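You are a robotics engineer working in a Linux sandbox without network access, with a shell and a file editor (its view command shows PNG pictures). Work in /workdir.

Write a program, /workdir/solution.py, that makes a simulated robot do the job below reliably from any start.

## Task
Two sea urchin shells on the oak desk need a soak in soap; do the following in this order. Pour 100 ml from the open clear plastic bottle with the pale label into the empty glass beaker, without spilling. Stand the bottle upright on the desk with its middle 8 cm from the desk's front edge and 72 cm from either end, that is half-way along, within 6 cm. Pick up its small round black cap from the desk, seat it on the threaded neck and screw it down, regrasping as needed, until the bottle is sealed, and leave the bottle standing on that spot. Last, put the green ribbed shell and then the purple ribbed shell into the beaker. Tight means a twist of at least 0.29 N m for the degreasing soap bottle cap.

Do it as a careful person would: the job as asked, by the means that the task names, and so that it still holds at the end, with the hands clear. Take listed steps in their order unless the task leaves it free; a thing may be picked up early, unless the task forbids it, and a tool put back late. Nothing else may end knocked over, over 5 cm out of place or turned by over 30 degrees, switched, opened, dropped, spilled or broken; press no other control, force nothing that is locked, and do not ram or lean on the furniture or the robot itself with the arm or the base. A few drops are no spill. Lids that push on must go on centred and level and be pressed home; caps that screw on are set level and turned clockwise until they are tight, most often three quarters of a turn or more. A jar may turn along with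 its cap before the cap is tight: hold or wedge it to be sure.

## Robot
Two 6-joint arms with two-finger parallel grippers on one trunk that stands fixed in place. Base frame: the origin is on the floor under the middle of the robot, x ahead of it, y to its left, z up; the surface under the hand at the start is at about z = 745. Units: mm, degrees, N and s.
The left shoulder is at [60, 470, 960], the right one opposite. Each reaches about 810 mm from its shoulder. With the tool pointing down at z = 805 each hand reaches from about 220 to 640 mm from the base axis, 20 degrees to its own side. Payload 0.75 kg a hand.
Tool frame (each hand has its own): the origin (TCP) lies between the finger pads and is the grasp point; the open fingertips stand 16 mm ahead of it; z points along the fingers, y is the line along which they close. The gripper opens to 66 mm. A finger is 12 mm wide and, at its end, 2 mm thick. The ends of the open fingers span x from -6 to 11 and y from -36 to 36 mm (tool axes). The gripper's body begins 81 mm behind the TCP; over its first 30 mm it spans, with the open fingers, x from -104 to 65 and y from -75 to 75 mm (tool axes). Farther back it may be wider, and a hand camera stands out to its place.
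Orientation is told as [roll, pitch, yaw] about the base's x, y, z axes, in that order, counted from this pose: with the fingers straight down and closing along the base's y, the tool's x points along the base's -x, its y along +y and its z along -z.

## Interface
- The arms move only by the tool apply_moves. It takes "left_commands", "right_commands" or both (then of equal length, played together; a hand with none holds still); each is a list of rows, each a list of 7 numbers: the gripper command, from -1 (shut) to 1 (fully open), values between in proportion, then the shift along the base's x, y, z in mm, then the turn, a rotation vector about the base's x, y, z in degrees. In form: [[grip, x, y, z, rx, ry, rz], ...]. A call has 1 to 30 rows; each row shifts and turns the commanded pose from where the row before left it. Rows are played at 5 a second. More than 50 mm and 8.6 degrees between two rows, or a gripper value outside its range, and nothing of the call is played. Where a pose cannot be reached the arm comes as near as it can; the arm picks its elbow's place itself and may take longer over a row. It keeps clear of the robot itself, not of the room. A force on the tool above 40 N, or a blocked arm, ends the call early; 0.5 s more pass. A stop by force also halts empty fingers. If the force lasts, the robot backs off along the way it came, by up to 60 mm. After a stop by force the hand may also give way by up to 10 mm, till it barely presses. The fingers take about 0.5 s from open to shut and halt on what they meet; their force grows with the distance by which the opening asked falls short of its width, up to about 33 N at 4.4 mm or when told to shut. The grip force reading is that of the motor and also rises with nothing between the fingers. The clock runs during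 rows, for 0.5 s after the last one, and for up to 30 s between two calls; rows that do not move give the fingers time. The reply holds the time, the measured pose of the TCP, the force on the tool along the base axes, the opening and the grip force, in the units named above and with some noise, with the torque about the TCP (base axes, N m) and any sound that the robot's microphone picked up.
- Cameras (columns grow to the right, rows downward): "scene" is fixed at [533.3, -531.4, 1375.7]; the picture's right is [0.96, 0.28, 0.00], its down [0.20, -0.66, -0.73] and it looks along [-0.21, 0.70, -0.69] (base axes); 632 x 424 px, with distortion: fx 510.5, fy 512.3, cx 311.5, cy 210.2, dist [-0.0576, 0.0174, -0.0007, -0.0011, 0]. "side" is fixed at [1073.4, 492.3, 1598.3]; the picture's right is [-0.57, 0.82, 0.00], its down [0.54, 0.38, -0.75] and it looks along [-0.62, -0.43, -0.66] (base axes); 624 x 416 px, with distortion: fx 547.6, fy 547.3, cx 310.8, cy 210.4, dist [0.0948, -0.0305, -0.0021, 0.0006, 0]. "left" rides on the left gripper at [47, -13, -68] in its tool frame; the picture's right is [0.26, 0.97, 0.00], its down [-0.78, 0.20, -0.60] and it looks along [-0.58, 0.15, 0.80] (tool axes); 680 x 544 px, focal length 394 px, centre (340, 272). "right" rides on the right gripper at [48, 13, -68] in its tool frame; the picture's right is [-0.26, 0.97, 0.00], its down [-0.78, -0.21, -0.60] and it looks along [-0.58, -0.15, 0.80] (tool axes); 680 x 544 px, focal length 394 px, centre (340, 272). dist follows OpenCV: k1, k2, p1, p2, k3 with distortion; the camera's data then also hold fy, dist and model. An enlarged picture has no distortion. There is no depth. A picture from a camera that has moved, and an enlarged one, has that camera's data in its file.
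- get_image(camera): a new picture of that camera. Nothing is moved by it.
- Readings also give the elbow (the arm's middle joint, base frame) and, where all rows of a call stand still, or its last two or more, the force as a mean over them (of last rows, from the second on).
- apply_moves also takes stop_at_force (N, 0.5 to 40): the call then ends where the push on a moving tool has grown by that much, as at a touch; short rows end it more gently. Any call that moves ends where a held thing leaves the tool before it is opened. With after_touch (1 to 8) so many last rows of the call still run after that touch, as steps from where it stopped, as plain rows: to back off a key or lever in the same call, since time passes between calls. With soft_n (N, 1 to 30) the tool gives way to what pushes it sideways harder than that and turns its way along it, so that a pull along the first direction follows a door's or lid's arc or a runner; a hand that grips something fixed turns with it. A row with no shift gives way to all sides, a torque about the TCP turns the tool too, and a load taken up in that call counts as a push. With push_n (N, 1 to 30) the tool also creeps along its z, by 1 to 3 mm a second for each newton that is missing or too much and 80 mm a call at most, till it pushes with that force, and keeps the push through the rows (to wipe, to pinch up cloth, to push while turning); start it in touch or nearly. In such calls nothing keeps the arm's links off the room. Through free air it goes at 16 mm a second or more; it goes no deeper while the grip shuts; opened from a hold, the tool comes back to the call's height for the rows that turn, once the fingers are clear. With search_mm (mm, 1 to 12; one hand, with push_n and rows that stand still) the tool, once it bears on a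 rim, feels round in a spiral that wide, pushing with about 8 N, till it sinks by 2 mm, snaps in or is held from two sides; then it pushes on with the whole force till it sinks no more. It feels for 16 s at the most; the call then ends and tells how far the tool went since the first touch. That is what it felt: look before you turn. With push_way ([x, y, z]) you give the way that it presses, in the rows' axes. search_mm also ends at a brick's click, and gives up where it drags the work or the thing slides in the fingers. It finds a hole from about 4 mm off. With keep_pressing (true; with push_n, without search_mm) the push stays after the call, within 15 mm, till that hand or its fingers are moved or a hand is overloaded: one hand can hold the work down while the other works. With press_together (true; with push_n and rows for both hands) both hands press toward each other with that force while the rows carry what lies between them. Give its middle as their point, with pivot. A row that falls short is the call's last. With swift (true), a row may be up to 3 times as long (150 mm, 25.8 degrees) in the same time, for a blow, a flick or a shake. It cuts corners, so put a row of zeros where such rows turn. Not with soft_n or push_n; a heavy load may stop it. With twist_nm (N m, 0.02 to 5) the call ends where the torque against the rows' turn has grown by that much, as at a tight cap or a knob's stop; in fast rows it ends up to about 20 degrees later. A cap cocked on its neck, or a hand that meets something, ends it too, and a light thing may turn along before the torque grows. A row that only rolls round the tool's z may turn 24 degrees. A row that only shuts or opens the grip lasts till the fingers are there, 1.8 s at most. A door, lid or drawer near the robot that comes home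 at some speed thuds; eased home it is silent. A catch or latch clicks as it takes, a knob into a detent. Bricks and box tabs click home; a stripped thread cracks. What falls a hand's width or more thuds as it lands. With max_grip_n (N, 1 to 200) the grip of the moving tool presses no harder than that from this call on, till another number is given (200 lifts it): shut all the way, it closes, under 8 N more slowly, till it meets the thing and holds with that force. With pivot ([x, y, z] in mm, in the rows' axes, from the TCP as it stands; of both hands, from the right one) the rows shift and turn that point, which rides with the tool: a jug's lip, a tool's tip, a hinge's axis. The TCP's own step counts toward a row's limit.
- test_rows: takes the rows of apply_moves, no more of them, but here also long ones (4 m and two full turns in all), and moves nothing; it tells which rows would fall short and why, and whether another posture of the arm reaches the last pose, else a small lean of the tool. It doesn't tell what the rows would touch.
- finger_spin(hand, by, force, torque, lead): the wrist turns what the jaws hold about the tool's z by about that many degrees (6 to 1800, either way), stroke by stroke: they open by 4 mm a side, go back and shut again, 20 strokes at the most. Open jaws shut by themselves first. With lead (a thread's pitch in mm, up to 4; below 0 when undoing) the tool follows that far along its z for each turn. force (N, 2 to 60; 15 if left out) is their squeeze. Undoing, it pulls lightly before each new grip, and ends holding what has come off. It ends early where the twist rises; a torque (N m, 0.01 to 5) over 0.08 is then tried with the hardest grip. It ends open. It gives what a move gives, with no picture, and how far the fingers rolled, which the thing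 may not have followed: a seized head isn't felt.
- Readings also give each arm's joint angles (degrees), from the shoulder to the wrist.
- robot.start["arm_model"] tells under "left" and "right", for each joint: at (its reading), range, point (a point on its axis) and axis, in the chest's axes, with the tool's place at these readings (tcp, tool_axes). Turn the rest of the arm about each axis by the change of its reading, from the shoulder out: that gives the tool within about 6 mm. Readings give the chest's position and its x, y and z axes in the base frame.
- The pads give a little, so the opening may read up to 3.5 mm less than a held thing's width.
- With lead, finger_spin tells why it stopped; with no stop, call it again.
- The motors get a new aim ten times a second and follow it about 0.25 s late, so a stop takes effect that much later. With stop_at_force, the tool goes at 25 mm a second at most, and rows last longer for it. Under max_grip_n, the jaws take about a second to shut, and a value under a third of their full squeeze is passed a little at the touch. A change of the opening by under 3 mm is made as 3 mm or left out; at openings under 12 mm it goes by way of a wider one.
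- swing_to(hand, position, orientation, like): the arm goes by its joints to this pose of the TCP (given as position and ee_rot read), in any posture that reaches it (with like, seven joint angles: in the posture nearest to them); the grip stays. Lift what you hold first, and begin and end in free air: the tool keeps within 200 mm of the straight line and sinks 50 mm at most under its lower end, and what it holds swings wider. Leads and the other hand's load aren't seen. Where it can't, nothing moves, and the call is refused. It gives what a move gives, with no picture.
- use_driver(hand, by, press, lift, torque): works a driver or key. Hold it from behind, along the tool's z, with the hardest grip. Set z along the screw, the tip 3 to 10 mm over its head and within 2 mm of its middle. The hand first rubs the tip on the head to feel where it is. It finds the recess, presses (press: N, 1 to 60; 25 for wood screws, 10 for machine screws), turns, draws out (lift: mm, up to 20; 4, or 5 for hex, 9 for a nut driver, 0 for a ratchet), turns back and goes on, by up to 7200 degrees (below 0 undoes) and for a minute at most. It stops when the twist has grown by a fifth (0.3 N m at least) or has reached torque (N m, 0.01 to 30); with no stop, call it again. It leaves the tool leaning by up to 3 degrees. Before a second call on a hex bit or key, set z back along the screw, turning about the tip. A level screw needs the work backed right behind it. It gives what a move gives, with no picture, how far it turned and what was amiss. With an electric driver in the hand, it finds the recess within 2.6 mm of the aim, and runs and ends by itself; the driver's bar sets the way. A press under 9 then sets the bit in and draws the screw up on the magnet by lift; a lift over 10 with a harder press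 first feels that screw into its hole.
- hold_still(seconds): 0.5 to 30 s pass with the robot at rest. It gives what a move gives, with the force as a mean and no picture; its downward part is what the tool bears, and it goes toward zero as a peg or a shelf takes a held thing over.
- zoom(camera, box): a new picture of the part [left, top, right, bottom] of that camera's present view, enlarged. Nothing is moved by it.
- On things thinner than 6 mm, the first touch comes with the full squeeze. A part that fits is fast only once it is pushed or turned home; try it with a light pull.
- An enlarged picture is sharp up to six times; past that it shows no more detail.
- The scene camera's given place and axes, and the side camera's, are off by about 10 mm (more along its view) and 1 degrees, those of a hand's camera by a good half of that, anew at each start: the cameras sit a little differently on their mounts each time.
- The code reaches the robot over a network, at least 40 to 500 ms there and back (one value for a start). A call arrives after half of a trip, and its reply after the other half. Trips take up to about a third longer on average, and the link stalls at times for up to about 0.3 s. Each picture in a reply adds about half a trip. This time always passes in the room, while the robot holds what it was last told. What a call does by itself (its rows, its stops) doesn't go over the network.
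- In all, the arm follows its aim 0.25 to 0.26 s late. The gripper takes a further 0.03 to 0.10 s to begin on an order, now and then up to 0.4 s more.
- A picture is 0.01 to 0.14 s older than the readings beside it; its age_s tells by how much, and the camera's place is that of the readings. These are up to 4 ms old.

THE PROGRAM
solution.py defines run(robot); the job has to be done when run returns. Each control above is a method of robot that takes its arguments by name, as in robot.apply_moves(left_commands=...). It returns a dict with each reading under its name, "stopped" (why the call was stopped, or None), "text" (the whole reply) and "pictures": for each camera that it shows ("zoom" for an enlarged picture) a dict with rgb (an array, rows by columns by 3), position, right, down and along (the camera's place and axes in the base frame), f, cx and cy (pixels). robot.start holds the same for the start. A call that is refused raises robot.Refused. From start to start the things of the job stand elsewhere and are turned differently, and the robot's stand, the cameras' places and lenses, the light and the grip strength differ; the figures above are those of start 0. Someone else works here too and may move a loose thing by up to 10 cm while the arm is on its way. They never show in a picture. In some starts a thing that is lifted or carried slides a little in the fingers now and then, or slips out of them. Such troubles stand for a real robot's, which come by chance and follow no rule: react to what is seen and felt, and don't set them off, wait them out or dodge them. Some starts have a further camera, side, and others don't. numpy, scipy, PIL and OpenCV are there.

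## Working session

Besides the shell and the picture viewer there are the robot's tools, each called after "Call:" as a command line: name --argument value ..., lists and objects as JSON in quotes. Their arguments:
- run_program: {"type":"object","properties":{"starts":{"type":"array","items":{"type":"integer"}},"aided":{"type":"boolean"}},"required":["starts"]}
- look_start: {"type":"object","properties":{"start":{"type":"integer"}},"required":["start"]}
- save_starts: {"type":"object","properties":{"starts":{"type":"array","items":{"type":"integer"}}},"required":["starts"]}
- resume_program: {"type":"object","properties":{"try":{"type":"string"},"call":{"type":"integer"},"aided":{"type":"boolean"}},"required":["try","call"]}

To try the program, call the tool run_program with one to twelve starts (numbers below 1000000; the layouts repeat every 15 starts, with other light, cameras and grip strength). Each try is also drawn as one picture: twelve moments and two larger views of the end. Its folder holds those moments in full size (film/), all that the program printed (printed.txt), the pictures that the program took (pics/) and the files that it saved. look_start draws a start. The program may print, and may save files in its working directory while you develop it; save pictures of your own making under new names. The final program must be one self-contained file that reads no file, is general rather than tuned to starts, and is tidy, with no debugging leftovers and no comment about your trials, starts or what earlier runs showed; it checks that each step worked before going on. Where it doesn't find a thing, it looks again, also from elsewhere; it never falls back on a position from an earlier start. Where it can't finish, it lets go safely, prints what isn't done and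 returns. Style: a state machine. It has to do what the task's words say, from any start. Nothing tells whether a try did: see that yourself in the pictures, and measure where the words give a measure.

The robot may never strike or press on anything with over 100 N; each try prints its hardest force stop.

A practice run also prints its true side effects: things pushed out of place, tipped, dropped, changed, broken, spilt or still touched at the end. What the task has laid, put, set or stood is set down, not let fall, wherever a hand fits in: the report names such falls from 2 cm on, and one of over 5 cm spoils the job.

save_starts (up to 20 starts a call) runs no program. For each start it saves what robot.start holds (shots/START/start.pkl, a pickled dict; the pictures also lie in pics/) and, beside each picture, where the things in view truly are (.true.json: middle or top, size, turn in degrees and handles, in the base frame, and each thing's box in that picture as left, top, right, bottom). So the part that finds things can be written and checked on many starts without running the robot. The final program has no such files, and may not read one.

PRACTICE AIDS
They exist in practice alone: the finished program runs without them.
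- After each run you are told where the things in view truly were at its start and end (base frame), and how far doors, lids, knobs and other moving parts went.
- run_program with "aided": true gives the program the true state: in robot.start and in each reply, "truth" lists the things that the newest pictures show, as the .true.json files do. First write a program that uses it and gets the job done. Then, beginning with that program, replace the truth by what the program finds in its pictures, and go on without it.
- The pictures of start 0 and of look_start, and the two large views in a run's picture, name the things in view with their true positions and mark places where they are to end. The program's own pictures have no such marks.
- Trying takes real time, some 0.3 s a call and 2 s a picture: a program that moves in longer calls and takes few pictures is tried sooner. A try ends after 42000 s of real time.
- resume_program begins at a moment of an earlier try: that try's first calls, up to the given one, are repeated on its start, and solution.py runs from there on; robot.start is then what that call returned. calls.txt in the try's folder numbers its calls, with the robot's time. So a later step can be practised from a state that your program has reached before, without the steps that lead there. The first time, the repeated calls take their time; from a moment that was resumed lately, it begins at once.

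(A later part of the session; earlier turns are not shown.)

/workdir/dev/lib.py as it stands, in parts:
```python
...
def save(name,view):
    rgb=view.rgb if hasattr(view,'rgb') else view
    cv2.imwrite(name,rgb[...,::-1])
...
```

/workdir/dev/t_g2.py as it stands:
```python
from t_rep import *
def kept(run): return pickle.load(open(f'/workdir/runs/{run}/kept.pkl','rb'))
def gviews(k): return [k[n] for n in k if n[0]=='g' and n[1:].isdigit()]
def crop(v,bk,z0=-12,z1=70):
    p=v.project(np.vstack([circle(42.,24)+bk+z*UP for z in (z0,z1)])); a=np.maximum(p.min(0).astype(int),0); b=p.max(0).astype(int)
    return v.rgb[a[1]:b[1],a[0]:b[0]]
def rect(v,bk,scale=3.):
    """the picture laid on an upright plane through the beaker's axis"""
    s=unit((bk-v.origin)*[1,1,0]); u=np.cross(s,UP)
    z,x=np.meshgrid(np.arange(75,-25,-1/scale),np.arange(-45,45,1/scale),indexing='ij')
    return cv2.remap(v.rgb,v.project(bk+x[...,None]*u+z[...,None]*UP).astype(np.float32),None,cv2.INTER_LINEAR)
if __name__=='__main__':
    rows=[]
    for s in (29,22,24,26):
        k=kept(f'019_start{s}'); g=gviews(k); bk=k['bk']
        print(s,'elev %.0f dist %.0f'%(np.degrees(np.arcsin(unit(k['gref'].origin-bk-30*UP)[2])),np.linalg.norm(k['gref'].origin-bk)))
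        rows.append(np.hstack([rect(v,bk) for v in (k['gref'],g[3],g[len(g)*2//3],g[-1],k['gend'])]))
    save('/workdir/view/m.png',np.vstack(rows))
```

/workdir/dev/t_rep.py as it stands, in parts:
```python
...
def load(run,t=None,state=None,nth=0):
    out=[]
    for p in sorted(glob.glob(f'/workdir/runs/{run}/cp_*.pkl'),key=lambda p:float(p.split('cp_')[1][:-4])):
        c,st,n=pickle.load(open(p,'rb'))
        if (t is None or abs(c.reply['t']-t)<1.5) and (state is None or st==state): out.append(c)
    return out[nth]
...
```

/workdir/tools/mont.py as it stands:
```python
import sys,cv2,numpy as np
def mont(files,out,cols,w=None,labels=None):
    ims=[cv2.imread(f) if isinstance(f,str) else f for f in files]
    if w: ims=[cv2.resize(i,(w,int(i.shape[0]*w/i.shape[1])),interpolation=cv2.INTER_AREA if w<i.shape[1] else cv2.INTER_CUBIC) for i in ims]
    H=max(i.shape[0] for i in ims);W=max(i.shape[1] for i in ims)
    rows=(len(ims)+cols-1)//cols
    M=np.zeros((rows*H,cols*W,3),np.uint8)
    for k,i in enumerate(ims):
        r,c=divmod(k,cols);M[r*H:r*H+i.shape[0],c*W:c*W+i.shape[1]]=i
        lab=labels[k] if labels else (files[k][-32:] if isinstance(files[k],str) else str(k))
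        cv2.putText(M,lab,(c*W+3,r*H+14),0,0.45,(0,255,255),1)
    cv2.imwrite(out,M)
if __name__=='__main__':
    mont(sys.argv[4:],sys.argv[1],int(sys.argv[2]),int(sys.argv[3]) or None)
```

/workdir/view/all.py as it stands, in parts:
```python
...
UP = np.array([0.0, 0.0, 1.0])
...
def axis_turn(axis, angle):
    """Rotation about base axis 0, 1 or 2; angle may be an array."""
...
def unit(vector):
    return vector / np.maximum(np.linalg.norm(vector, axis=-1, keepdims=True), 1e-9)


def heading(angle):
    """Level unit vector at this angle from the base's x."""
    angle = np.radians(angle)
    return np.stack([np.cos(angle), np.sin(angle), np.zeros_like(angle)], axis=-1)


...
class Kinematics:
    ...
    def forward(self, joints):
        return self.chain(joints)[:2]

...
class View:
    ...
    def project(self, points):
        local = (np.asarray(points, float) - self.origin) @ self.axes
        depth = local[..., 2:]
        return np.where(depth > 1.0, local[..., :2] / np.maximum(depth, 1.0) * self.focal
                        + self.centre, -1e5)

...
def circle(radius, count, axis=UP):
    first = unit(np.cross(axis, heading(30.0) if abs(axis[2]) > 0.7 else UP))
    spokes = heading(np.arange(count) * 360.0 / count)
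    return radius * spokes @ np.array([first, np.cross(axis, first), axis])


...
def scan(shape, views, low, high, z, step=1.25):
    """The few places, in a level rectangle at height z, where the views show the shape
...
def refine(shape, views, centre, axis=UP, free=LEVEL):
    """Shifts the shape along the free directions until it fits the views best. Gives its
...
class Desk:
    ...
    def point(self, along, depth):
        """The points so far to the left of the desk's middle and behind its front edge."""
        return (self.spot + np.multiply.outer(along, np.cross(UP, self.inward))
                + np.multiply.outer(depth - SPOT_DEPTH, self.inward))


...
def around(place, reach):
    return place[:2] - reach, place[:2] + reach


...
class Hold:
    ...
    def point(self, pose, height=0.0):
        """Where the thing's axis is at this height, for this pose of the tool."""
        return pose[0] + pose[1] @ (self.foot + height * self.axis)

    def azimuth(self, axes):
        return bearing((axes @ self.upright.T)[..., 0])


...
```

```bash
cd /workdir && grep -v '^spot\|^edge\|^desk' runs/023_start48/out.txt | sed -n '/steady_bottle/,$p' | cut -c1-220 | head -70; ls runs/023_start48 | grep -v '^cp_'
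```

```text
## steady_bottle call 167 t 375
cap way 8.67687599848234 right 77.27039743260178 [-0.14  0.   -0.99] 1.0 [ -54.42 -144.42]
confirm bottle 1 [ 0.77  0.17 -0.91] 0.51 1.0
confirm bottle 2 [ 0.1  0.5 -0.6] 0.59 2.0
confirm bottle 1 [ 0.19 -0.05 -0.05] 0.51 1.0
squeeze bottle 54.2 27.2
holder less capper [ 0.6  2.5 -0.6] [ 0.78  2.25 -0.07]
## take_cap call 194 t 436
confirm cap 1 [-0.49 -0.05 -0.45] 0.49 1.0
confirm cap 1 [-0.53 -0.02  0.  ] 0.47 1.0
confirm cap 1 [-0.2   0.09 -0.21] 0.43 1.0
squeeze cap 32.9 12.4
in hand less planned [ 1.64  0.   -0.33]
## seat_cap call 213 t 477
in hand cap [-0.6  0.7  0. ] 0.32 0.7
in hand cap [-0.43 -0.87  0.  ] 0.26 0.6
confirm bottle 1 [ 3.7 -4.6  0. ] 0.22 1.0
over t 500 [-0.08 -0.17  4.6 ] az -54 w 32.9 None 
first t 504 [ 1.53 -1.37 -1.3 ] az -54 w 32.9 None 
seated t 504 [ 1.53 -1.37 -1.3 ] az -54 w 32.9 None 
stopped in row 4 (left hand): it sank and bears again, or is held from two sides; the commanded pose is now the measured one stopped in row 4 (left hand): it sank and bears again, or is held from two sides; the commanded
searched t 512 [  0.52  -2.46 -11.05] az -54 w 32.6 None 
## screw_cap call 229 t 513
squeeze cap 24.2 26.8
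SETBACK in screw_cap: the cap is not between the fingers
## take_cap call 245 t 558
confirm cap 1 [-0.24 -0.07 -0.18] 0.45 1.0
confirm cap 1 [-0.3  -0.05  0.  ] 0.45 1.0
confirm cap 1 [-0.07  0.06 -0.09] 0.45 1.0
squeeze cap 32.6 13.1
in hand less planned [1.11 0.   0.65]
## seat_cap call 266 t 603
in hand cap [-0.47  0.82 -0.  ] 0.35 0.6
in hand cap [ 0.   -0.33 -0.  ] 0.34 0.6
confirm bottle 1 [ 2.9 -3.8  0. ] 0.24 1.0
over t 632 [-0.25  0.2   5.13] az -54 w 32.6 None 
first t 636 [ 3.41 -2.17 -0.39] az -54 w 32.6 None 
seated t 636 [ 3.41 -2.17 -0.39] az -54 w 32.6 None 
None chest axes: [[1.0, 0.0, 0.0002], [0.0, 1.0, 0.0002], [-0.0002, -0.0002, 1.0]]
searched t 654 [ 6.87 -8.14 -1.77] az -54 w 32.9 None 
in hand cap [-1.35  0.72  0.  ] 0.41 0.6
in hand cap [-0.02 -0.2   0.  ] 0.39 0.6
confirm bottle 1 [-2.3  4.2  0. ] 0.22 1.0
over t 677 [-0.36 -0.38  4.75] az -54 w 32.9 None 
first t 681 [ 1.09 -2.5  -1.81] az -55 w 32.9 None 
seated t 681 [ 1.09 -2.5  -1.81] az -55 w 32.9 None 
None chest axes: [[1.0, 0.0, 0.0003], [0.0, 1.0, 0.0001], [-0.0003, -0.0001, 1.0]]
searched t 700 [ 9.03 -1.4  -3.72] az -55 w 32.9 None 
SETBACK in seat_cap: the cap does not slide over the neck
SETBACK in seat_cap: there is no free way for the cap
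SETBACK in seat_cap: there is no free way for the cap
SETBACK in seat_cap: there is no free way for the cap
SETBACK in seat_cap: there is no free way for the cap
SETBACK in seat_cap: there is no free way for the cap
SETBACK in seat_cap: there is no free way for the cap
SETBACK in seat_cap: there is no free way for the cap
END
calls.txt
film
film.png
kept.pkl
out.txt
pics
printed.txt
solution.py
```

```bash
cd /workdir && for s in 45 46 47 49 50 51 52 53 54 55 56; do echo "== $s"; sed -n '/## seat_cap/,/## free_bottle/p' runs/023_start$s/out.txt | grep -v '^turned\|^squeeze\|^##\|^[0-9]' | cut -c1-150; sed -n '/## seat_cap/,/## free_bottle/p' runs/023_start$s/out.txt | grep '^[0-9]' | tail -1 | rev | cut -c1-60 | rev; done
```

```text
== 45
in hand cap [-0.18 -1.15  0.  ] 0.42 0.6
in hand cap [ 0.2  -0.05 -0.  ] 0.34 0.6
confirm bottle 1 [-0.6  1.7  0. ] 0.43 1.0
over t 474 [ 0.98 -0.31  4.99] az -32 w 32.5 None 
first t 477 [ 3.66 -1.1   0.05] az -32 w 32.5 None 
seated t 477 [ 3.66 -1.1   0.05] az -32 w 32.5 None 
stopped in row 4 (left hand): it sank and bears again, or is held from two sides; the commanded pose is now the measured one stopped in row 4 (left ha
searched t 495 [ -2.47  -0.85 -10.62] az -31 w 32.5 None 
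== 46
in hand cap [-0.5  0.7 -0. ] 0.35 0.6
in hand cap [-0.82 -0.5  -0.  ] 0.23 0.6
confirm bottle 1 [-4.1  1.7  0. ] 0.17 1.0
over t 374 [ 1.14 -0.01  4.72] az -52 w 32.8 None 
first t 377 [ 0.5   0.22 -6.48] az -52 w 32.8 None 
seated t 379 [ 2.02 -0.22 -9.57] az -52 w 32.8 None 
== 47
in hand cap [-0.38 -0.77 -0.  ] 0.49 0.6
in hand cap [-0.35 -0.22 -0.  ] 0.48 0.6
confirm bottle 1 [-1.   2.4  0. ] 0.60 1.0
over t 366 [0.23 0.02 5.93] az -3 w 32.5 None 
first t 368 [ 1.06 -1.03 -3.89] az -3 w 32.5 None 
seated t 371 [ 1.65 -1.26 -9.29] az -3 w 32.4 None 
== 49
in hand cap [-0.55  0.27  0.  ] 0.45 0.6
in hand cap [-0.3  0.2 -0. ] 0.44 0.7
confirm bottle 1 [-0.7  1.1  0. ] 0.22 1.0
over t 407 [ 0.32 -0.44  5.11] az -57 w 32.9 None 
first t 410 [ 1.06 -0.73 -1.98] az -57 w 32.9 None 
seated t 410 [ 1.06 -0.73 -1.98] az -57 w 32.9 None 
stopped in row 4 (left hand): it sank and bears again, or is held from two sides; the commanded pose is now the measured one stopped in row 4 (left ha
searched t 417 [ 2.82 -2.   -8.81] az -57 w 32.9 None 
== 50
in hand cap [-1.   0.1 -0. ] 0.42 0.6
in hand cap [ 0.62 -0.1   0.  ] 0.31 0.7
confirm bottle 1 [-3.1 -0.9  0. ] 0.16 1.0
over t 370 [-0.27 -0.49  4.69] az -55 w 32.6 None 
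first t 372 [ 1.46 -0.62 -2.29] az -55 w 32.6 None 
seated t 372 [ 1.46 -0.62 -2.29] az -55 w 32.6 None 
stopped in row 4 (left hand): it sank and bears again, or is held from two sides; the commanded pose is now the measured one stopped in row 4 (left ha
searched t 375 [  2.35  -2.19 -10.58] az -55 w 32.3 None 
== 51
in hand cap [-0.5   1.25 -0.  ] 0.61 0.6
in hand cap [-0.03 -0.   -0.  ] 0.54 0.7
confirm bottle 1 [0.9 1.5 0. ] 0.41 1.0
over t 388 [0.48 0.03 6.2 ] az -26 w 32.8 None 
first t 390 [ 2.99 -2.64  0.41] az -26 w 32.8 None 
seated t 390 [ 2.99 -2.64  0.41] az -26 w 32.8 None 
stopped in row 4 (left hand): it sank and bears again, or is held from two sides; the commanded pose is now the measured one stopped in row 4 (left ha
searched t 396 [  3.63  -2.79 -11.98] az -27 w 32.6 None 
== 52
in hand cap [-0.7  0.6 -0. ] 0.37 0.6
in hand cap [-0.15  0.05 -0.  ] 0.42 0.6
confirm bottle 1 [ 2. -2.  0.] 0.14 1.0
over t 373 [-0.54  0.38  3.93] az -51 w 32.8 None 
first t 375 [ 2.44 -1.07 -1.41] az -51 w 32.8 None 
seated t 375 [ 2.44 -1.07 -1.41] az -51 w 32.8 None 
stopped in row 4 (left hand): it sank and bears again, or is held from two sides; the commanded pose is now the measured one stopped in row 4 (left ha
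searched t 378 [  3.25  -1.6  -10.12] az -51 w 32.8 None 
== 53
in hand cap [-0.25  0.7   0.  ] 0.35 0.7
in hand cap [-0.18  0.43 -0.  ] 0.26 0.7
confirm bottle 1 [3. 0. 0.] 0.22 1.0
over t 396 [-0.18  0.39  5.4 ] az -54 w 32.6 None 
first t 398 [-1.07  0.34 -8.29] az -54 w 32.6 None 
seated t 400 [-0.1  -0.6  -9.31] az -54 w 32.6 None 
== 54
in hand cap [-2.32 -0.02  0.  ] 0.38 0.6
in hand cap [-0.17  0.62  0.  ] 0.56 0.6
confirm bottle 1 [-1.1  0.   0. ] 0.29 1.0
over t 371 [ 0.27 -0.53  6.79] az -50 w 32.7 None 
first t 374 [-0.75 -0.48 -7.79] az -50 w 32.7 None 
seated t 376 [ 0.13 -1.19 -9.93] az -50 w 32.7 None 
== 55
in hand cap [-0.85  0.22  0.  ] 0.48 0.6
in hand cap [ 0.25  0.8  -0.  ] 0.30 0.7
confirm bottle 1 [-0.8  1.1  0. ] 0.19 1.0
over t 415 [0.55 0.02 4.79] az -47 w 32.7 None 
first t 418 [-0.19  0.07 -7.04] az -47 w 32.7 None 
seated t 420 [ 1.63 -0.93 -9.41] az -47 w 32.3 None 
== 56
in hand cap [-1.03  0.67 -0.  ] 0.55 0.5
in hand cap [ 0.25  0.15 -0.  ] 0.44 0.6
confirm bottle 1 [1.  0.3 0. ] 0.46 1.0
over t 409 [0.61 0.35 5.6 ] az -30 w 32.6 None 
first t 412 [ 1.67 -3.73  0.45] az -31 w 32.6 None 
seated t 412 [ 1.67 -3.73  0.45] az -31 w 32.6 None 
None chest axes: [[1.0, 0.0, 0.0001], [0.0, 1.0, -0.0001], [-0.0001, 0.0001, 1.0]]
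searched t 430 [ 1.7  -2.73  0.12] az -32 w 32.7 None 
in hand cap [-1.17 -0.    0.  ] 0.33 0.5
in hand cap [ 2.2  -8.88 -0.  ] 0.12 0.8
confirm bottle 1 [0.4 2.1 0. ] 0.46 1.0
over t 460 [ 0.45 -0.93  6.37] az -30 w 32.6 None 
first t 463 [ 0.64 -2.46  1.42] az -30 w 32.6 None 
seated t 463 [ 0.64 -2.46  1.42] az -30 w 32.6 None 
stopped in row 4 (left hand): it sank and bears again, or is held from two sides; the commanded pose is now the measured one stopped in row 4 (left ha
searched t 473 [  6.73  -4.55 -10.33] az -32 w 32.6 None bash: rev: command not found
bash: rev: command not found
bash: rev: command not found
bash: rev: command not found
bash: rev: command not found
bash: rev: command not found
bash: rev: command not found
bash: rev: command not found
bash: rev: command not found
bash: rev: command not found
bash: rev: command not found
bash: rev: command not found
bash: rev: command not found
bash: rev: command not found
bash: rev: command not found
bash: rev: command not found
bash: rev: command not found
bash: rev: command not found
bash: rev: command not found
bash: rev: command not found
bash: rev: command not found
bash: rev: command not found
```

```bash
cd /workdir/dev && cat t_k.py t_rep.py; python t_k.py 4 420 023_start48:neck 023_start46:neck 023_start50:neck 023_start52:neck 023_start45:neck 023_start51:neck 023_start56:neck 023_start47:neck 023_start48:over 023_start46:over 023_start51:over 023_start56:over; ls -la ../runs/023_start48/kept.pkl
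```

```text
from t_g2 import *
# t_k.py cols width run:key ...
ims=[]
for a in sys.argv[3:]:
    r,k=a.split(':'); ims.append(kept(r)[k].rgb)
w=int(sys.argv[2]); c=int(sys.argv[1]); ims=[cv2.resize(i,(w,w*4//5),interpolation=cv2.INTER_AREA) for i in ims]
while len(ims)%c: ims.append(0*ims[0])
save('/workdir/view/m.png',np.vstack([np.hstack(ims[i:i+c]) for i in range(0,len(ims),c)]))
from lib import *
import lib
def load(run,t=None,state=None,nth=0):
    out=[]
    for p in sorted(glob.glob(f'/workdir/runs/{run}/cp_*.pkl'),key=lambda p:float(p.split('cp_')[1][:-4])):
        c,st,n=pickle.load(open(p,'rb'))
        if (t is None or abs(c.reply['t']-t)<1.5) and (state is None or st==state): out.append(c)
    return out[nth]
class Stop(Exception): pass
if __name__=='__main__':
    c=load('019_start30',321.6)
    def send(self,arm,orders,rest=0,**o):
        print(arm.name,'from',arm.joints); print(np.c_[orders,arm.kin.forward(orders)[0]][:12].round(0)); raise Stop
    Job.send=send
    try: c.steady_bottle()
    except Stop: pass
    for run,t in (('019_start30',338.7),('019_start30',366),('019_start20',617),('019_start23',599),('019_start25',643)):
        c=load(run,t)
        for a in c.arms: print(run,t,a.name,'order',a.order.round(0),'motor',a.motor.round(0))
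    print(c.arms[0].kin.limits.T)
-rw-r--r-- 1 agent agent 42195037 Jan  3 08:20 ../runs/023_start48/kept.pkl
```

View /workdir/view/m.png

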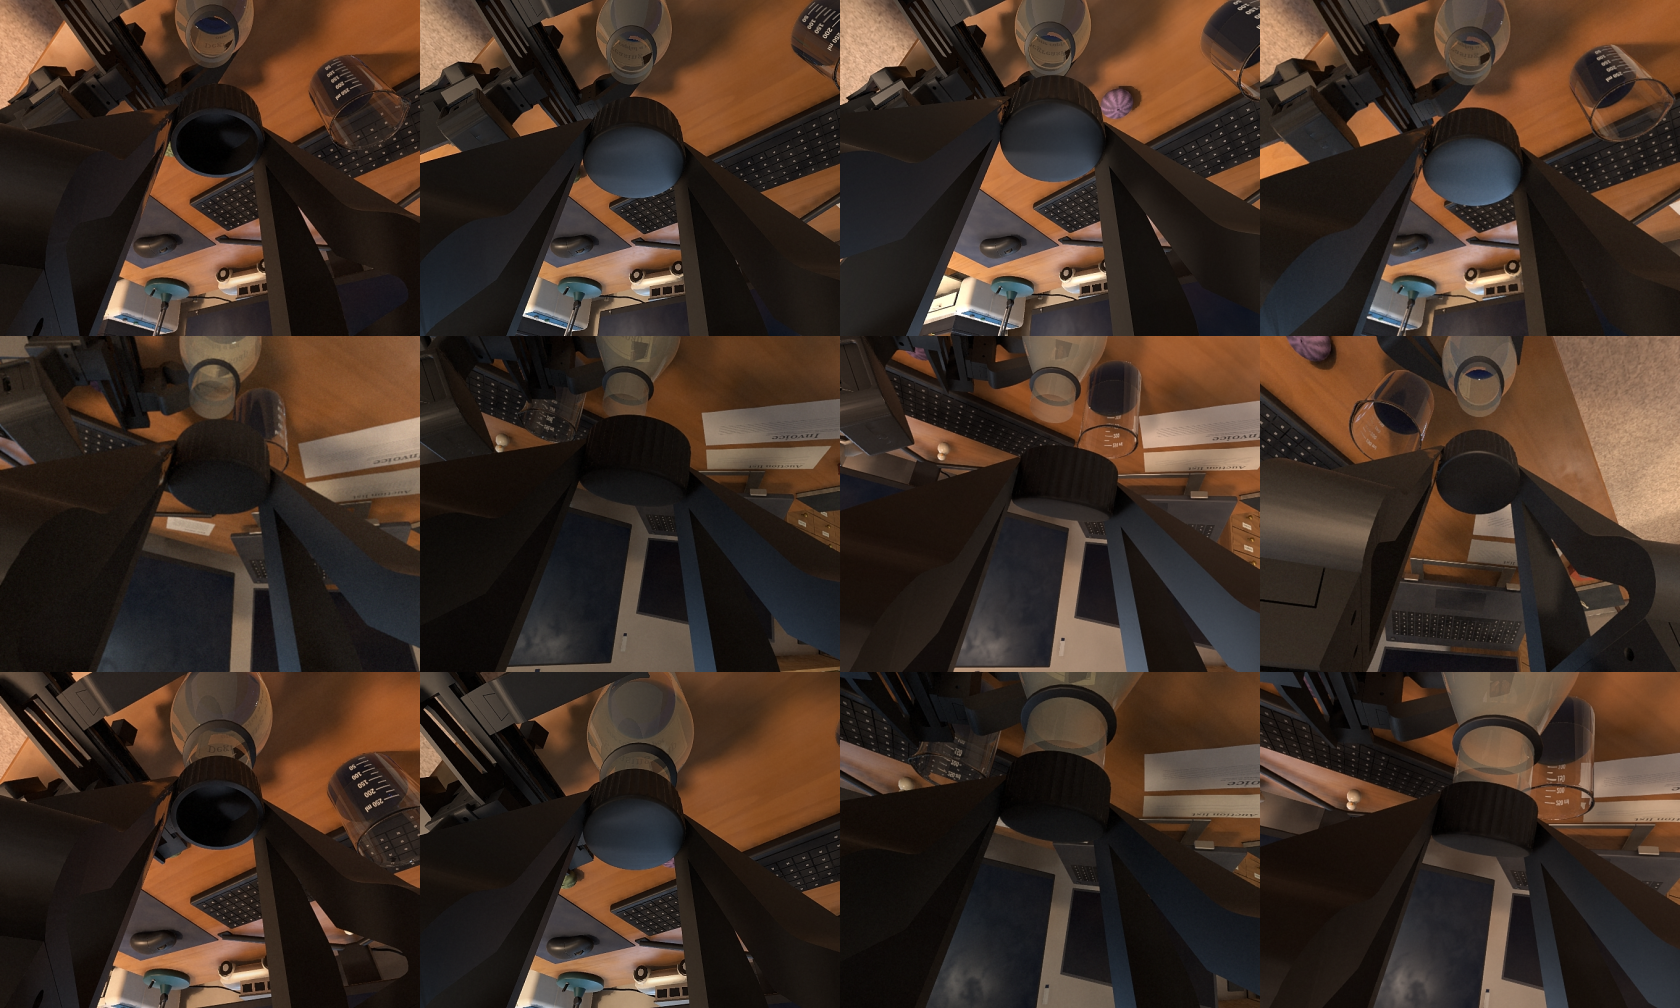

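```bash
cd /workdir/dev && cat > t_neck.py <<'EOF'
from t_g2 import *
from t_rep import load
ims=[]; store={}
for s in range(45,57):
    run=f'023_start{s}'; K=kept(run); v=K['neck']
    c=load(run,state='seat_cap',nth=-1 if s!=48 else 1); arm=c.carrier
    foot=np.r_[c.world.places['bottle'][:2],arm.hold.taken_from[2]]
    sh=SHAPES['bottle']; p0=foot+sh.height*UP
    a,fa,_=refine(sh,[v],p0)
    best=None
    for dz in np.arange(-12,13,2.):
        p=p0+unit(p0-v.origin)*dz/unit(p0-v.origin)[2]
        for rough,sc in scan(sh,[v],*around(p,20),p[2],0.8):
            b,fb,_=refine(sh,[v],rough)
            if best is None or fb>best[1]: best=(b,fb)
    print(s,'z cap %.1f bottle %.1f top %.1f'%(foot[2],c.world.places['bottle'][2],c.world.top),'fit',a-p0,'%.2f'%fa,'wide',best[0]-p0,'%.2f'%best[1],'ray',unit(p0-v.origin))
    im=v.rgb.copy(); px=v.project(p0).astype(int); k=4
    M=np.array([[k,0,-k*px[0]+210+1.5],[0,k,-k*px[1]+210+1.5]],float); im=cv2.warpAffine(im,M,(420,420),flags=cv2.INTER_CUBIC); im=(255*(im/255.)**.6).astype(np.uint8)
    for p,col in((p0,(0,0,255)),(a,(255,0,0)),(best[0],(0,255,0))):
        for q in v.project(p+circle(15.3,24)): cv2.circle(im,tuple((M@np.r_[q,1]).astype(int)),1,col,-1)
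    ims.append(im); store[s]={k:K[k] for k in('neck','over','tight') if k in K}
pickle.dump(store,open('/workdir/dev/neck023.pkl','wb'))
save('/workdir/view/m.png',np.vstack([np.hstack(ims[i:i+4]) for i in range(0,12,4)]))
EOF
python t_neck.py
```

```text
45 z cap 742.4 bottle 744.8 top 742.5 fit [-0.6  1.7  0. ] 0.43 wide [ 1.3   0.53 -4.  ] 0.45 ray [ 0.51 -0.24 -0.82]
46 z cap 744.8 bottle 742.3 top 745.2 fit [-4.1  1.7  0. ] 0.17 wide [ 1.89  0.13 -2.  ] 0.26 ray [ 0.23 -0.22 -0.95]
47 z cap 739.4 bottle 741.9 top 739.6 fit [-1.   2.4  0. ] 0.60 wide [ 0.52  2.11 -4.  ] 0.62 ray [ 0.31  0.05 -0.95]
48 z cap 744.8 bottle 744.2 top 744.8 fit [-2.8  1.1  0. ] 0.24 wide [  7.09  -4.21 -12.  ] 0.24 ray [ 0.19 -0.19 -0.96]
49 z cap 743.2 bottle 744.8 top 744.0 fit [-0.7  1.1  0. ] 0.22 wide [ 6.6 -4.7  0. ] 0.27 ray [ 0.21 -0.24 -0.95]
50 z cap 742.7 bottle 744.2 top 743.2 fit [-3.1 -0.9  0. ] 0.16 wide [ 0.15 -0.9  -2.  ] 0.26 ray [ 0.21 -0.24 -0.95]
51 z cap 741.7 bottle 743.3 top 742.3 fit [0.9 1.5 0. ] 0.41 wide [ 2.7   0.63 -2.  ] 0.43 ray [ 0.69 -0.29 -0.66]
52 z cap 745.3 bottle 745.0 top 745.5 fit [ 2. -2.  0.] 0.14 wide [ 1.94 -2.66 -8.  ] 0.21 ray [ 0.24 -0.22 -0.95]
53 z cap 747.6 bottle 746.2 top 747.6 fit [3. 0. 0.] 0.22 wide [ 3. -0.  0.] 0.22 ray [ 0.23 -0.22 -0.95]
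54 z cap 745.2 bottle 744.7 top 745.5 fit [-1.1  0.   0. ] 0.29 wide [  1.5  -2.8 -10. ] 0.31 ray [ 0.34 -0.29 -0.89]
55 z cap 743.8 bottle 743.2 top 745.5 fit [-0.8  1.1  0. ] 0.19 wide [ 9.81 -3.17 -8.  ] 0.18 ray [ 0.26 -0.19 -0.95]
56 z cap 743.9 bottle 743.0 top 743.6 fit [2.2 1.  0. ] 0.46 wide [ 5.68 -0.98 -4.  ] 0.49 ray [ 0.67 -0.32 -0.67]
```

View /workdir/view/m.png

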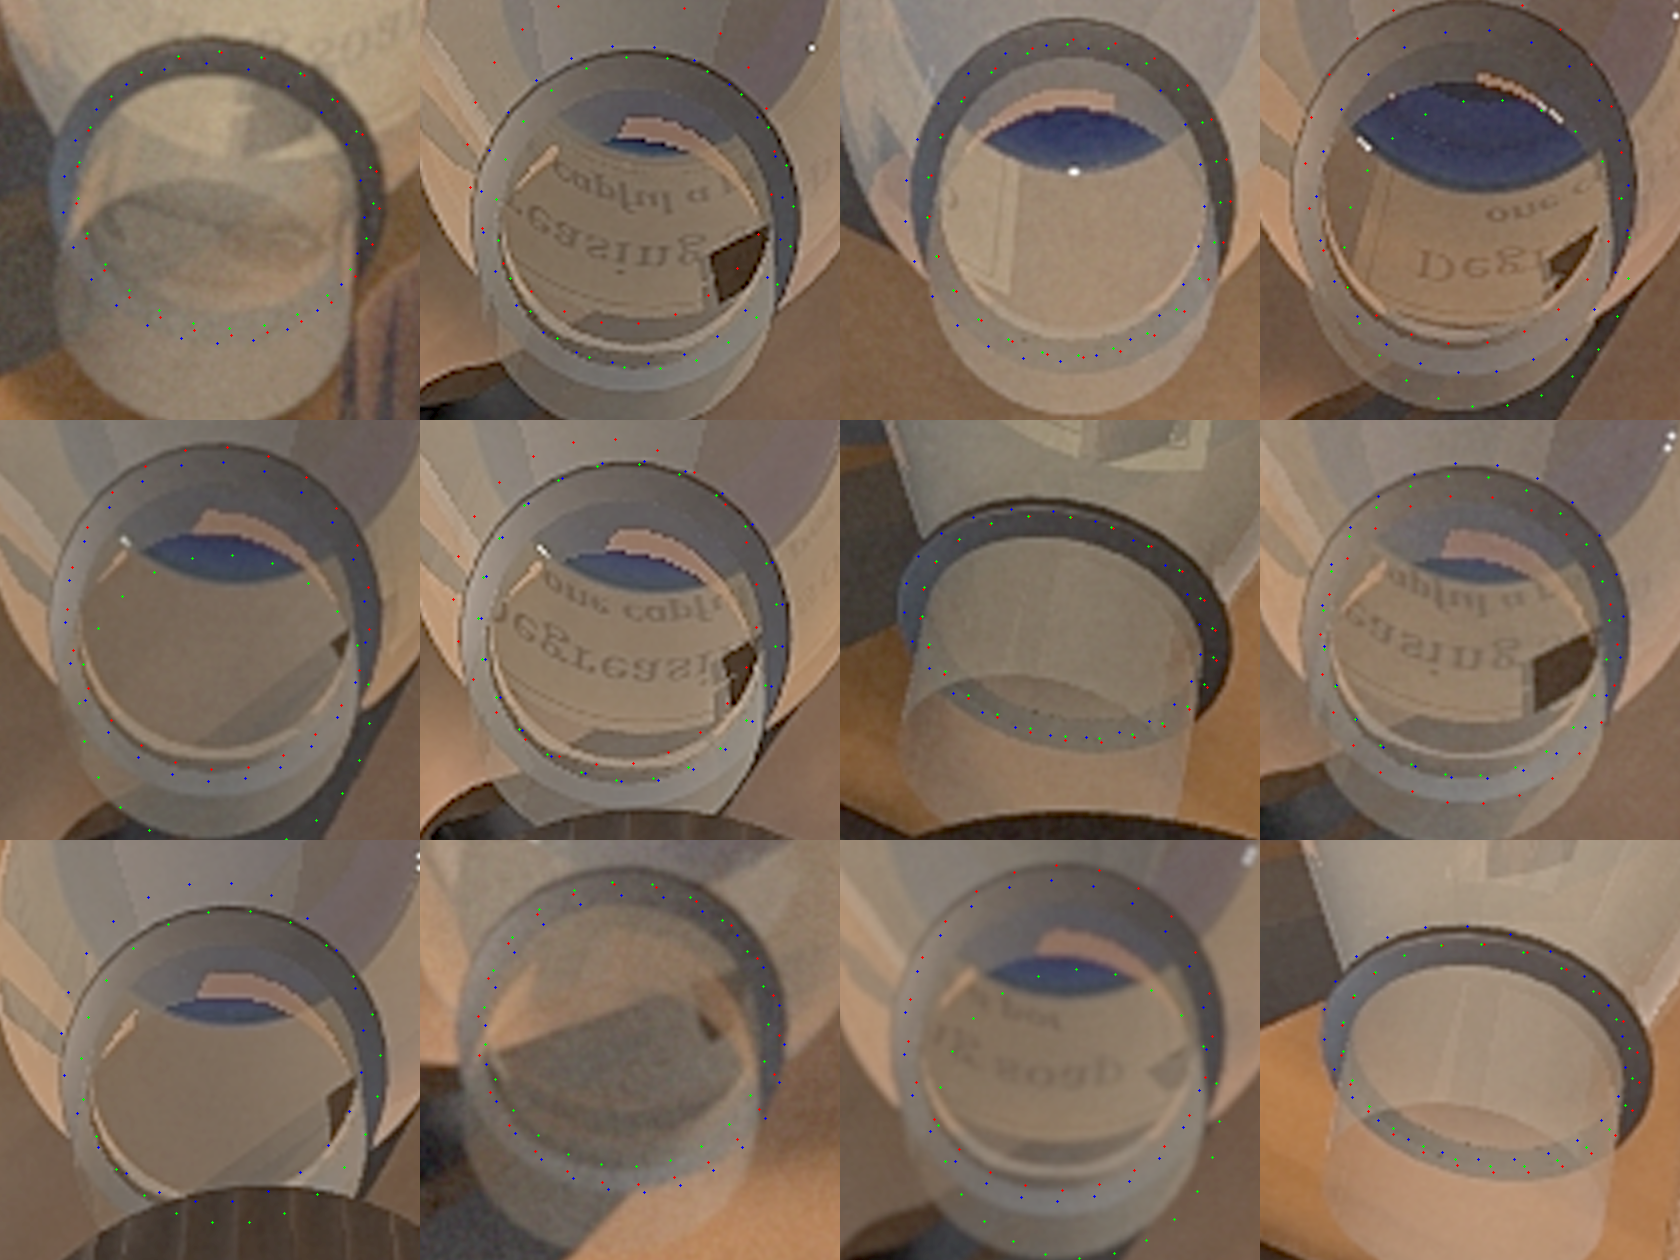

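```bash
cd /workdir/dev && cat > t_neck2.py <<'EOF'
from lib import *
S=pickle.load(open('neck023.pkl','rb'))
ims=[]
for s,K in S.items():
    im=K['over'].rgb[0:330,170:500]; ims.append(cv2.resize((255*(im/255.)**.55).astype(np.uint8),(420,420),interpolation=cv2.INTER_CUBIC))
save('/workdir/view/m.png',np.vstack([np.hstack(ims[i:i+4]) for i in range(0,12,4)]))
EOF
python t_neck2.py; cd ..; for s in 45 46 47 49 50 51 52 53 54 55 56; do echo "== $s"; sed -n '/## screw_cap/,/## free_bottle/p' runs/023_start$s/out.txt | grep '^turned' | cut -c1-70;  sed -n '/## screw_cap/,/## free_bottle/p' runs/023_start$s/out.txt | grep '^[0-9]' | tail -1 | tail -c 60; done; grep -A8 -i '"degreasing soap bottle cap"' shots/1/pics/*side*.true.json | tr -d ' \n' | cut -c1-400
```

```text
== 45
turned t 508 [ -0.31  -0.17 -11.32] az -102 w 31.9 None 
turned t 529 [  0.75   1.04 -12.23] az -101 w 32.2 None 
turned t 545 [  1.45   1.36 -12.51] az -101 w 32.5 None 
turned t 564 [  1.9    0.28 -12.89] az -99 w 32.2 None 
-0.05 255:0.22 260:0.35 265:0.41 270:0.47 275:0.55 280:0.77
== 46
turned t 394 [ 0.52 -0.01 -9.97] az -142 w 32.6 None 
turned t 411 [ -0.44  -0.25 -10.44] az -141 w 32.2 None 
turned t 428 [ -0.38  -0.73 -11.35] az -135 w 32.6 None 
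:0.02 210:0.01 225:0.04 240:0.04 255:0.31 260:0.42 265:0.59
== 47
turned t 391 [  2.28   0.17 -10.31] az -123 w 32.0 None 
turned t 411 [  2.35   0.78 -11.21] az -123 w 32.4 None 
turned t 424 [  1.14  -0.68 -11.99] az -35 w 32.1 None 
255:0.28 260:0.37 265:0.49 270:0.55 275:0.62
== 49
turned t 434 [  0.45  -0.02 -11.23] az -147 w 32.1 None 
turned t 450 [  0.67  -0.34 -11.54] az -146 w 32.5 None 
turned t 466 [ -0.31  -0.77 -13.15] az -146 w 32.1 None 
turned t 482 [  0.86   0.5  -14.44] az -145 w 32.6 None 
turned t 497 [  0.4   -0.96 -14.82] az -85 w 32.2 None 
375:0.41 380:0.26 385:0.25 390:0.51
== 50
turned t 390 [  0.49  -0.32 -11.54] az -145 w 32.0 None 
turned t 408 [  1.24  -0.45 -13.51] az -145 w 32.6 None 
turned t 423 [  0.83  -0.94 -13.91] az -143 w 32.0 None 
turned t 432 [  1.64  -0.4  -14.6 ] az -73 w 32.0 None 
285:0.40 290:0.56
== 51
turned t 417 [ -1.28  -1.9  -12.66] az -95 w 32.1 None 
turned t 431 [ -1.52  -2.01 -13.85] az -95 w 32.5 None 
turned t 454 [ -1.63  -1.56 -15.04] az -95 w 32.1 None 
turned t 469 [ -0.58  -1.59 -16.18] az -88 w 32.0 None 
225:-0.06 240:0.02 255:0.17 270:0.55 275:0.76
== 52
turned t 393 [ -0.26  -1.03 -11.15] az -141 w 32.5 None 
turned t 409 [ -1.44  -1.24 -11.85] az -141 w 31.9 None 
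turned t 424 [ -0.58  -1.23 -13.27] az -134 w 32.5 None 
:0.08 210:0.01 225:0.02 240:0.03 255:0.39 260:0.47 265:0.61
== 53
turned t 422 [-0.05 -0.9  -9.94] az -143 w 32.2 None 
turned t 439 [  0.24  -0.94 -10.69] az -143 w 32.8 None 
turned t 455 [  1.42  -0.75 -12.22] az -137 w 32.4 None 
02 210:-0.02 225:-0.02 240:-0.00 255:0.30 260:0.45 265:0.59
== 54
turned t 391 [  0.3   -1.56 -10.14] az -139 w 32.3 None 
turned t 409 [  0.6   -0.77 -11.26] az -140 w 32.3 None 
turned t 426 [  0.49  -1.53 -11.79] az -138 w 32.3 None 
turned t 439 [  0.63  -2.33 -12.23] az -66 w 32.3 None 
285:1.00 290:0.92
== 55
turned t 437 [ -0.88  -0.29 -10.06] az -136 w 32.0 None 
turned t 455 [ -0.15   0.09 -10.45] az -136 w 32.3 None 
turned t 474 [ -0.49  -0.1  -11.17] az -134 w 32.0 None 
.03 225:-0.02 240:-0.01 255:0.24 260:0.40 265:0.48 270:0.59
== 56
turned t 490 [ -1.69  -2.09 -10.63] az -99 w 32.3 None 
turned t 516 [ -2.41  -2.2  -12.33] az -99 w 32.3 None 
turned t 536 [ -2.   -3.1 -12. ] az -99 w 32.6 None 
turned t 558 [ -1.03  -2.18 -10.78] az -79 w 32.5 None 
225:0.08 240:0.14 255:0.30 260:0.54
{"time_s":0.0,"things":[{"name":"degreasingsoapbottle","centre":[397.0,89.0,824.0],"size":[60.0,60.0,158.0],"yaw":49.0,"tilt":0,"foot_top_z":[745.0,903.0],"box":[279,178,318,278]},{"name":"labbeaker","centre":[510.0,349.0,792.0],"size":[75.0,71.0,95.0],"yaw":-56.0,"tilt":0,"foot_top_z":[745.0,840.0],"box":[300,340,368,420]},{"name":"desktop","top":[640.0,210.0,745.0],"size":[1400.0,640.0],"yaw":-9
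```

View /workdir/view/m.png

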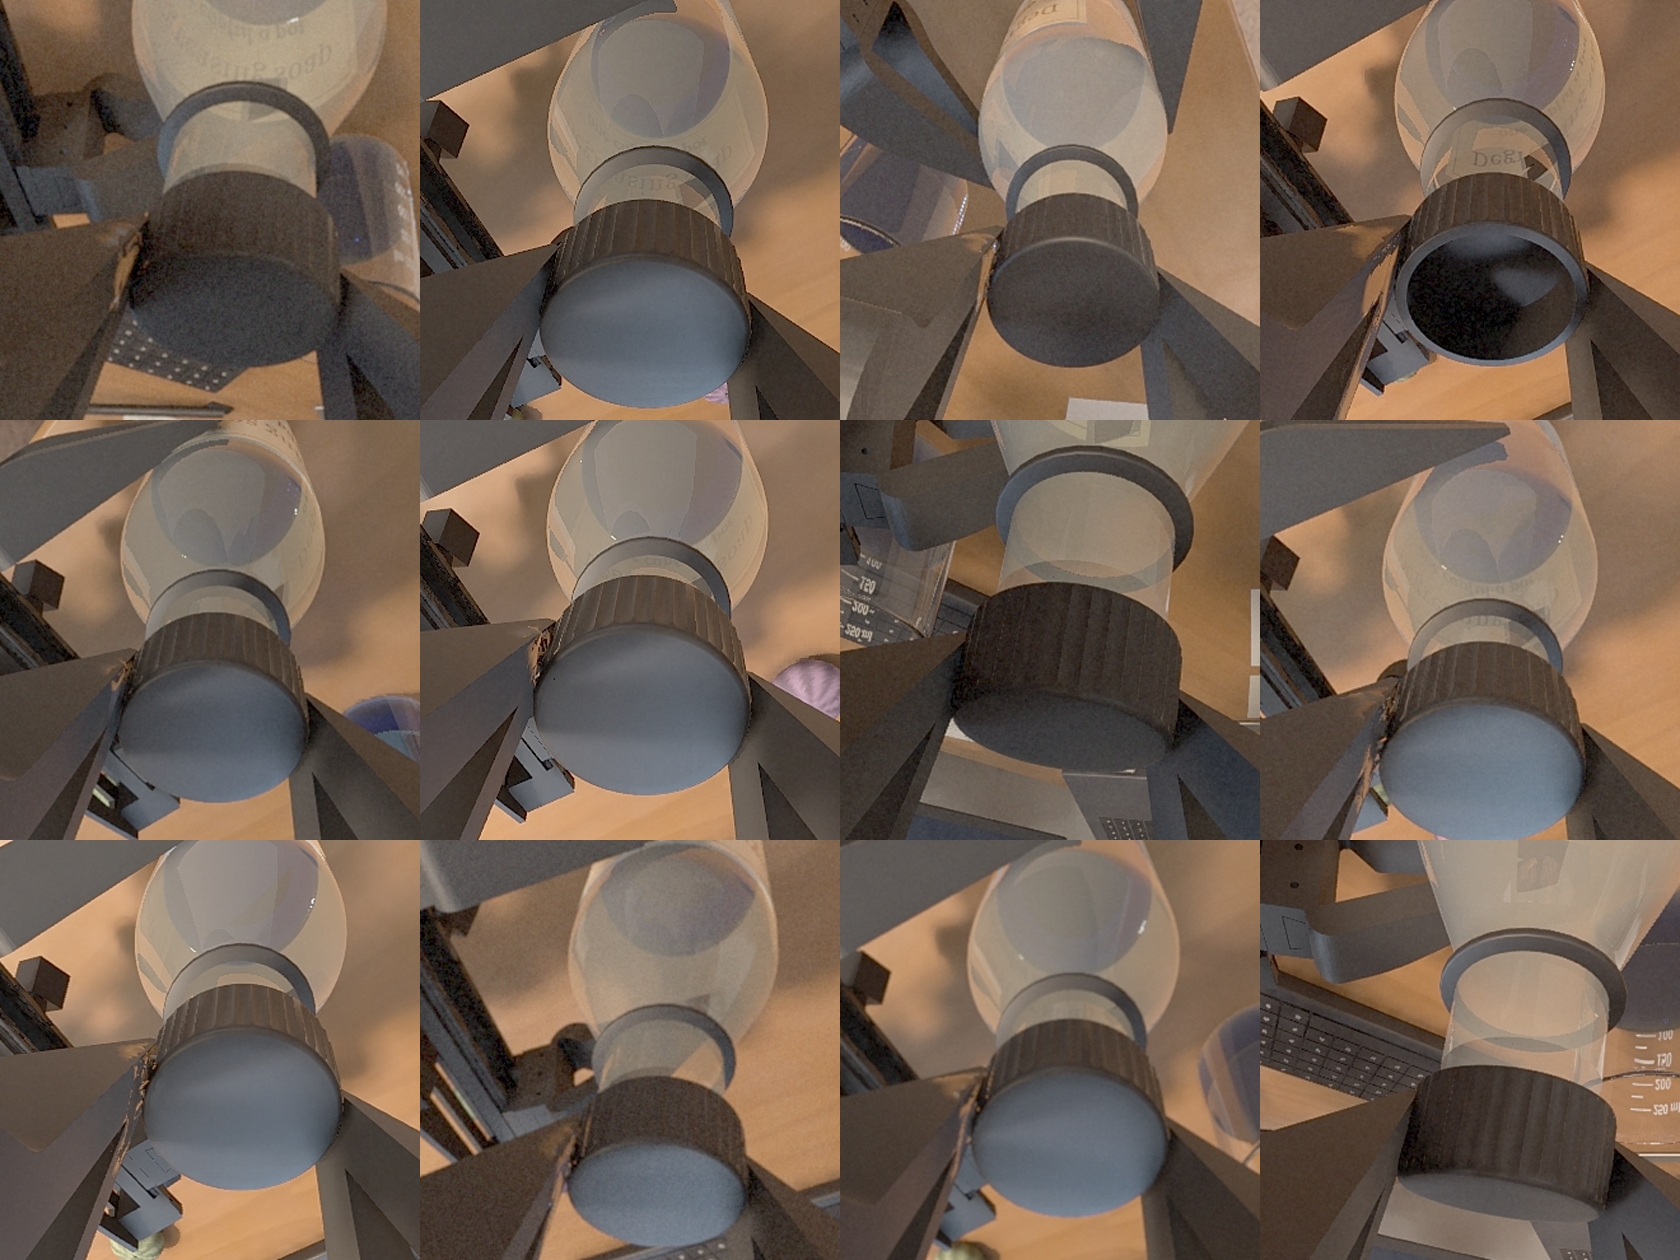

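```bash
cd /workdir/dev && cat > t_neck3.py <<'EOF'
from lib import *
from t_rep import load
S=pickle.load(open('neck023.pkl','rb'))
class Rims:
    spans=(5.0,2.0,0.8,0.3)
    def __init__(self,rims): self.rims=rims; self.shade=lambda tone: tone
    @staticmethod
    def contrast(one,other):
        return np.tanh(np.linalg.norm(one-other,axis=-1)/0.3)
    def points(self,view,centre,axis):
        sight=unit(centre-view.origin); across=unit(np.cross(sight,axis)); near=np.cross(across,axis)
        P=[];N=[]
        for r,z,a,b in self.rims:
            spokes=heading(np.linspace(a,b,48))@np.array([near,across,axis])
            P.append(r*spokes+z*axis); N.append(unit(np.cross(np.cross(axis,spokes),sight)))
        return np.vstack(P),np.vstack(N)
    def probes(self,view,centre,axis,span):
        P,N=self.points(view,centre,axis)
        gap=max(0.18*span,np.linalg.norm(centre-view.origin)/view.focal[0])
        return [P-gap*N,P+gap*N]
def fit(sh,v,p,axis=UP):
    s=unit(p-v.origin); a=unit(np.cross(s,axis))
    return refine(sh,[v],p,axis,np.array([a,np.cross(a,s),2*s]))
def draw(v,mid,items,k=3):
    px=v.project(mid).astype(int)
    M=np.array([[k,0,-k*px[0]+210],[0,k,-k*px[1]+210]],float); im=cv2.warpAffine(v.rgb,M,(420,420),flags=cv2.INTER_CUBIC); im=(255*(im/255.)**.55).astype(np.uint8)
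    for sh,p,ax,col in items:
        for q in v.project(p+sh.points(v,p,ax)[0][::2]): cv2.circle(im,tuple((M@np.r_[q,1]).round().astype(int)),1,col,-1)
    return im
def data():
    if os.path.exists('neck023b.pkl'): return pickle.load(open('neck023b.pkl','rb'))
    D={}
    for s in S:
        if s==48: continue
        c=load(f'023_start{s}',state='screw_cap'); cp=c.capping
        D[s]=(cp.hold,cp.top,c.world.places['bottle'])
    pickle.dump(D,open('neck023b.pkl','wb')); return D
def pose(v): return v.arm.kin.forward(v.motor+v.arm.zero)
if __name__=='__main__':
    COL=Rims([(17.0,-1.,-100,100),(13.6,1.0,-85,85)]); CAP=Rims([(17.,0,-75,75),(16.3,15.5,115,245)])
    ims=[]; key=sys.argv[1]
    for s,(hold,top,foot) in data().items():
        v=S[s][key]; ps=pose(v); p0=np.r_[foot[:2],top[2]-16]
        c0,ax=(hold.point(ps),ps[1]@hold.axis) if key!='tight' else (p0+4*UP,UP)
        a,fa,_=fit(COL,v,p0); b,fb,_=fit(CAP,v,c0,ax)
        print(s,'collar',a-p0,'%.2f'%fa,'cap',(b-c0)@ps[1],'%.2f'%fb,'cap-collar',(b-a)@axis_turn(2,hold.azimuth(ps[1])))
        ims.append(draw(v,(a+b)/2+5*UP,[(COL,a,UP,(255,0,0)),(CAP,b,ax,(0,255,0))],1.7))
    ims.append(0*ims[0])
    save('/workdir/view/m.png',np.vstack([np.hstack(ims[i:i+4]) for i in range(0,12,4)]))
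EOF
python t_neck3.py tight; cp ../view/m.png ../view/m2.png; python t_neck3.py over; python - <<'EOF'
import json,glob
for t in json.load(open(glob.glob('/workdir/shots/1/pics/*left*.true.json')[0]))['things']:
    if 'cap' in t['name']: print(t)
EOF
sed -n '/## screw_cap/,/## free_bottle/p' ../runs/023_start49/out.txt
```

```text
45 collar [ 0.38 -6.22 -9.01] 0.67 cap [ 1.07 -0.97 -1.56] 0.84 cap-collar [-7.71 -2.26 14.01]
46 collar [-1.86 -1.52 -3.17] 0.59 cap [-1.16 -0.35  0.58] 0.81 cap-collar [-1.16 -0.2   6.76]
47 collar [-8.64  4.51 11.77] 0.50 cap [ 2.89  0.17 -4.17] 0.83 cap-collar [ 6.12  1.91 -4.06]
49 collar [ 1.44 -2.97 -0.32] 0.57 cap [-1.68  0.79 -2.  ] 0.75 cap-collar [-1.66 -0.47  6.53]
50 collar [ 3.08 -2.79  0.52] 0.56 cap [-3.6   2.08  0.19] 0.84 cap-collar [ 0.09 -0.16  3.78]
51 collar [ 3.04 -3.59 -1.54] 0.79 cap [ 1.67 -0.08 -4.9 ] 0.72 cap-collar [-7.93 -3.11  8.37]
52 collar [-1.56 -5.19 -7.09] 0.60 cap [-1.09  1.86  0.19] 0.80 cap-collar [-3.72 -0.61 11.06]
53 collar [ 3.95 -0.53 15.03] 0.53 cap [ 1.32  3.47 -0.07] 0.86 cap-collar [  1.21   0.39 -11.14]
54 collar [-1.24 -1.29  1.33] 0.57 cap [-0.45 -1.89 -0.94] 0.83 cap-collar [-0.61 -0.27  3.7 ]
55 collar [-2.41 -2.77 -4.49] 0.58 cap [-0.64 -0.2  -1.42] 0.70 cap-collar [-3.22 -0.53  9.99]
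56 collar [ 6.38 -6.46 -1.36] 0.74 cap [-0.    1.68 -3.29] 0.77 cap-collar [-9.63 -3.26  7.91]
45 collar [-1.29  1.3   0.82] 0.64 cap [ 0.31  0.17 -0.89] 0.71 cap-collar [ 0.73  1.13 20.86]
46 collar [ 2.33 -0.66 -1.48] 0.68 cap [-0.69 -0.73  0.04] 0.92 cap-collar [-0.55 -1.28 22.25]
47 collar [-0.06  1.64 -2.92] 0.87 cap [ 0.43 -0.22 -0.76] 0.92 cap-collar [-1.28  0.52 25.55]
49 collar [ 0.55 -0.44 -0.11] 0.65 cap [ 0.12 -0.29 -1.14] 0.82 cap-collar [-1.71 -0.47 22.33]
50 collar [ 1.28 -1.34 -1.12] 0.61 cap [ 0.51 -0.35 -1.  ] 0.89 cap-collar [-2.23 -1.12 22.73]
51 collar [-2.25  2.41  2.64] 0.66 cap [ 0.24 -0.56 -2.38] 0.85 cap-collar [ 2.    0.23 21.28]
52 collar [ 1.22 -1.64 -0.52] 0.62 cap [-0.08 -0.47 -0.85] 0.90 cap-collar [-2.71 -0.58 21.3 ]
53 collar [ 4.43 -1.48 -2.05] 0.62 cap [-0.96 -0.09  0.39] 0.84 cap-collar [-1.46 -0.27 23.21]
54 collar [-1.   -0.67 -0.4 ] 0.65 cap [ 0.22 -0.02 -0.75] 0.86 cap-collar [-0.42  0.2  23.85]
55 collar [ 0.75  0.5  -0.03] 0.58 cap [ 0.93  0.1  -1.53] 0.87 cap-collar [-0.92 -0.38 22.2 ]
56 collar [1.61 0.78 0.59] 0.69 cap [-2.28  0.1   3.68] 0.68 cap-collar [ 5.36  0.06 20.32]
{'name': 'degreasing soap bottle cap', 'centre': [380.0, 320.0, 753.0], 'size': [34.0, 34.0, 16.0], 'yaw': -90.0, 'tilt': 0, 'foot_top_z': [745.0, 761.0], 'box': [251, 15, 294, 63]}
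## screw_cap call 230 t 418
squeeze cap 32.5 25.0
15:-0.03 30:0.29 35:0.22 40:-0.07 55:0.02 70:0.04 85:0.09 90:0.00
turned t 434 [  0.45  -0.02 -11.23] az -147 w 32.1 None 
squeeze cap 32.5 24.7
105:0.02 120:-0.00 135:-0.01 150:0.06 165:0.06 180:0.07
turned t 450 [  0.67  -0.34 -11.54] az -146 w 32.5 None 
squeeze cap 32.2 24.7
195:-0.02 210:0.04 225:-0.02 240:-0.01 255:-0.02 270:0.09
turned t 466 [ -0.31  -0.77 -13.15] az -146 w 32.1 None 
squeeze cap 32.5 24.8
285:-0.01 300:-0.02 315:-0.03 330:0.03 345:0.29 350:0.40 355:0.52 360:0.46
turned t 482 [  0.86   0.5  -14.44] az -145 w 32.6 None 
squeeze cap 32.2 25.0
375:0.41 380:0.26 385:0.25 390:0.51
turned t 497 [  0.4   -0.96 -14.82] az -85 w 32.2 None 
## free_bottle call 284 t 500
```

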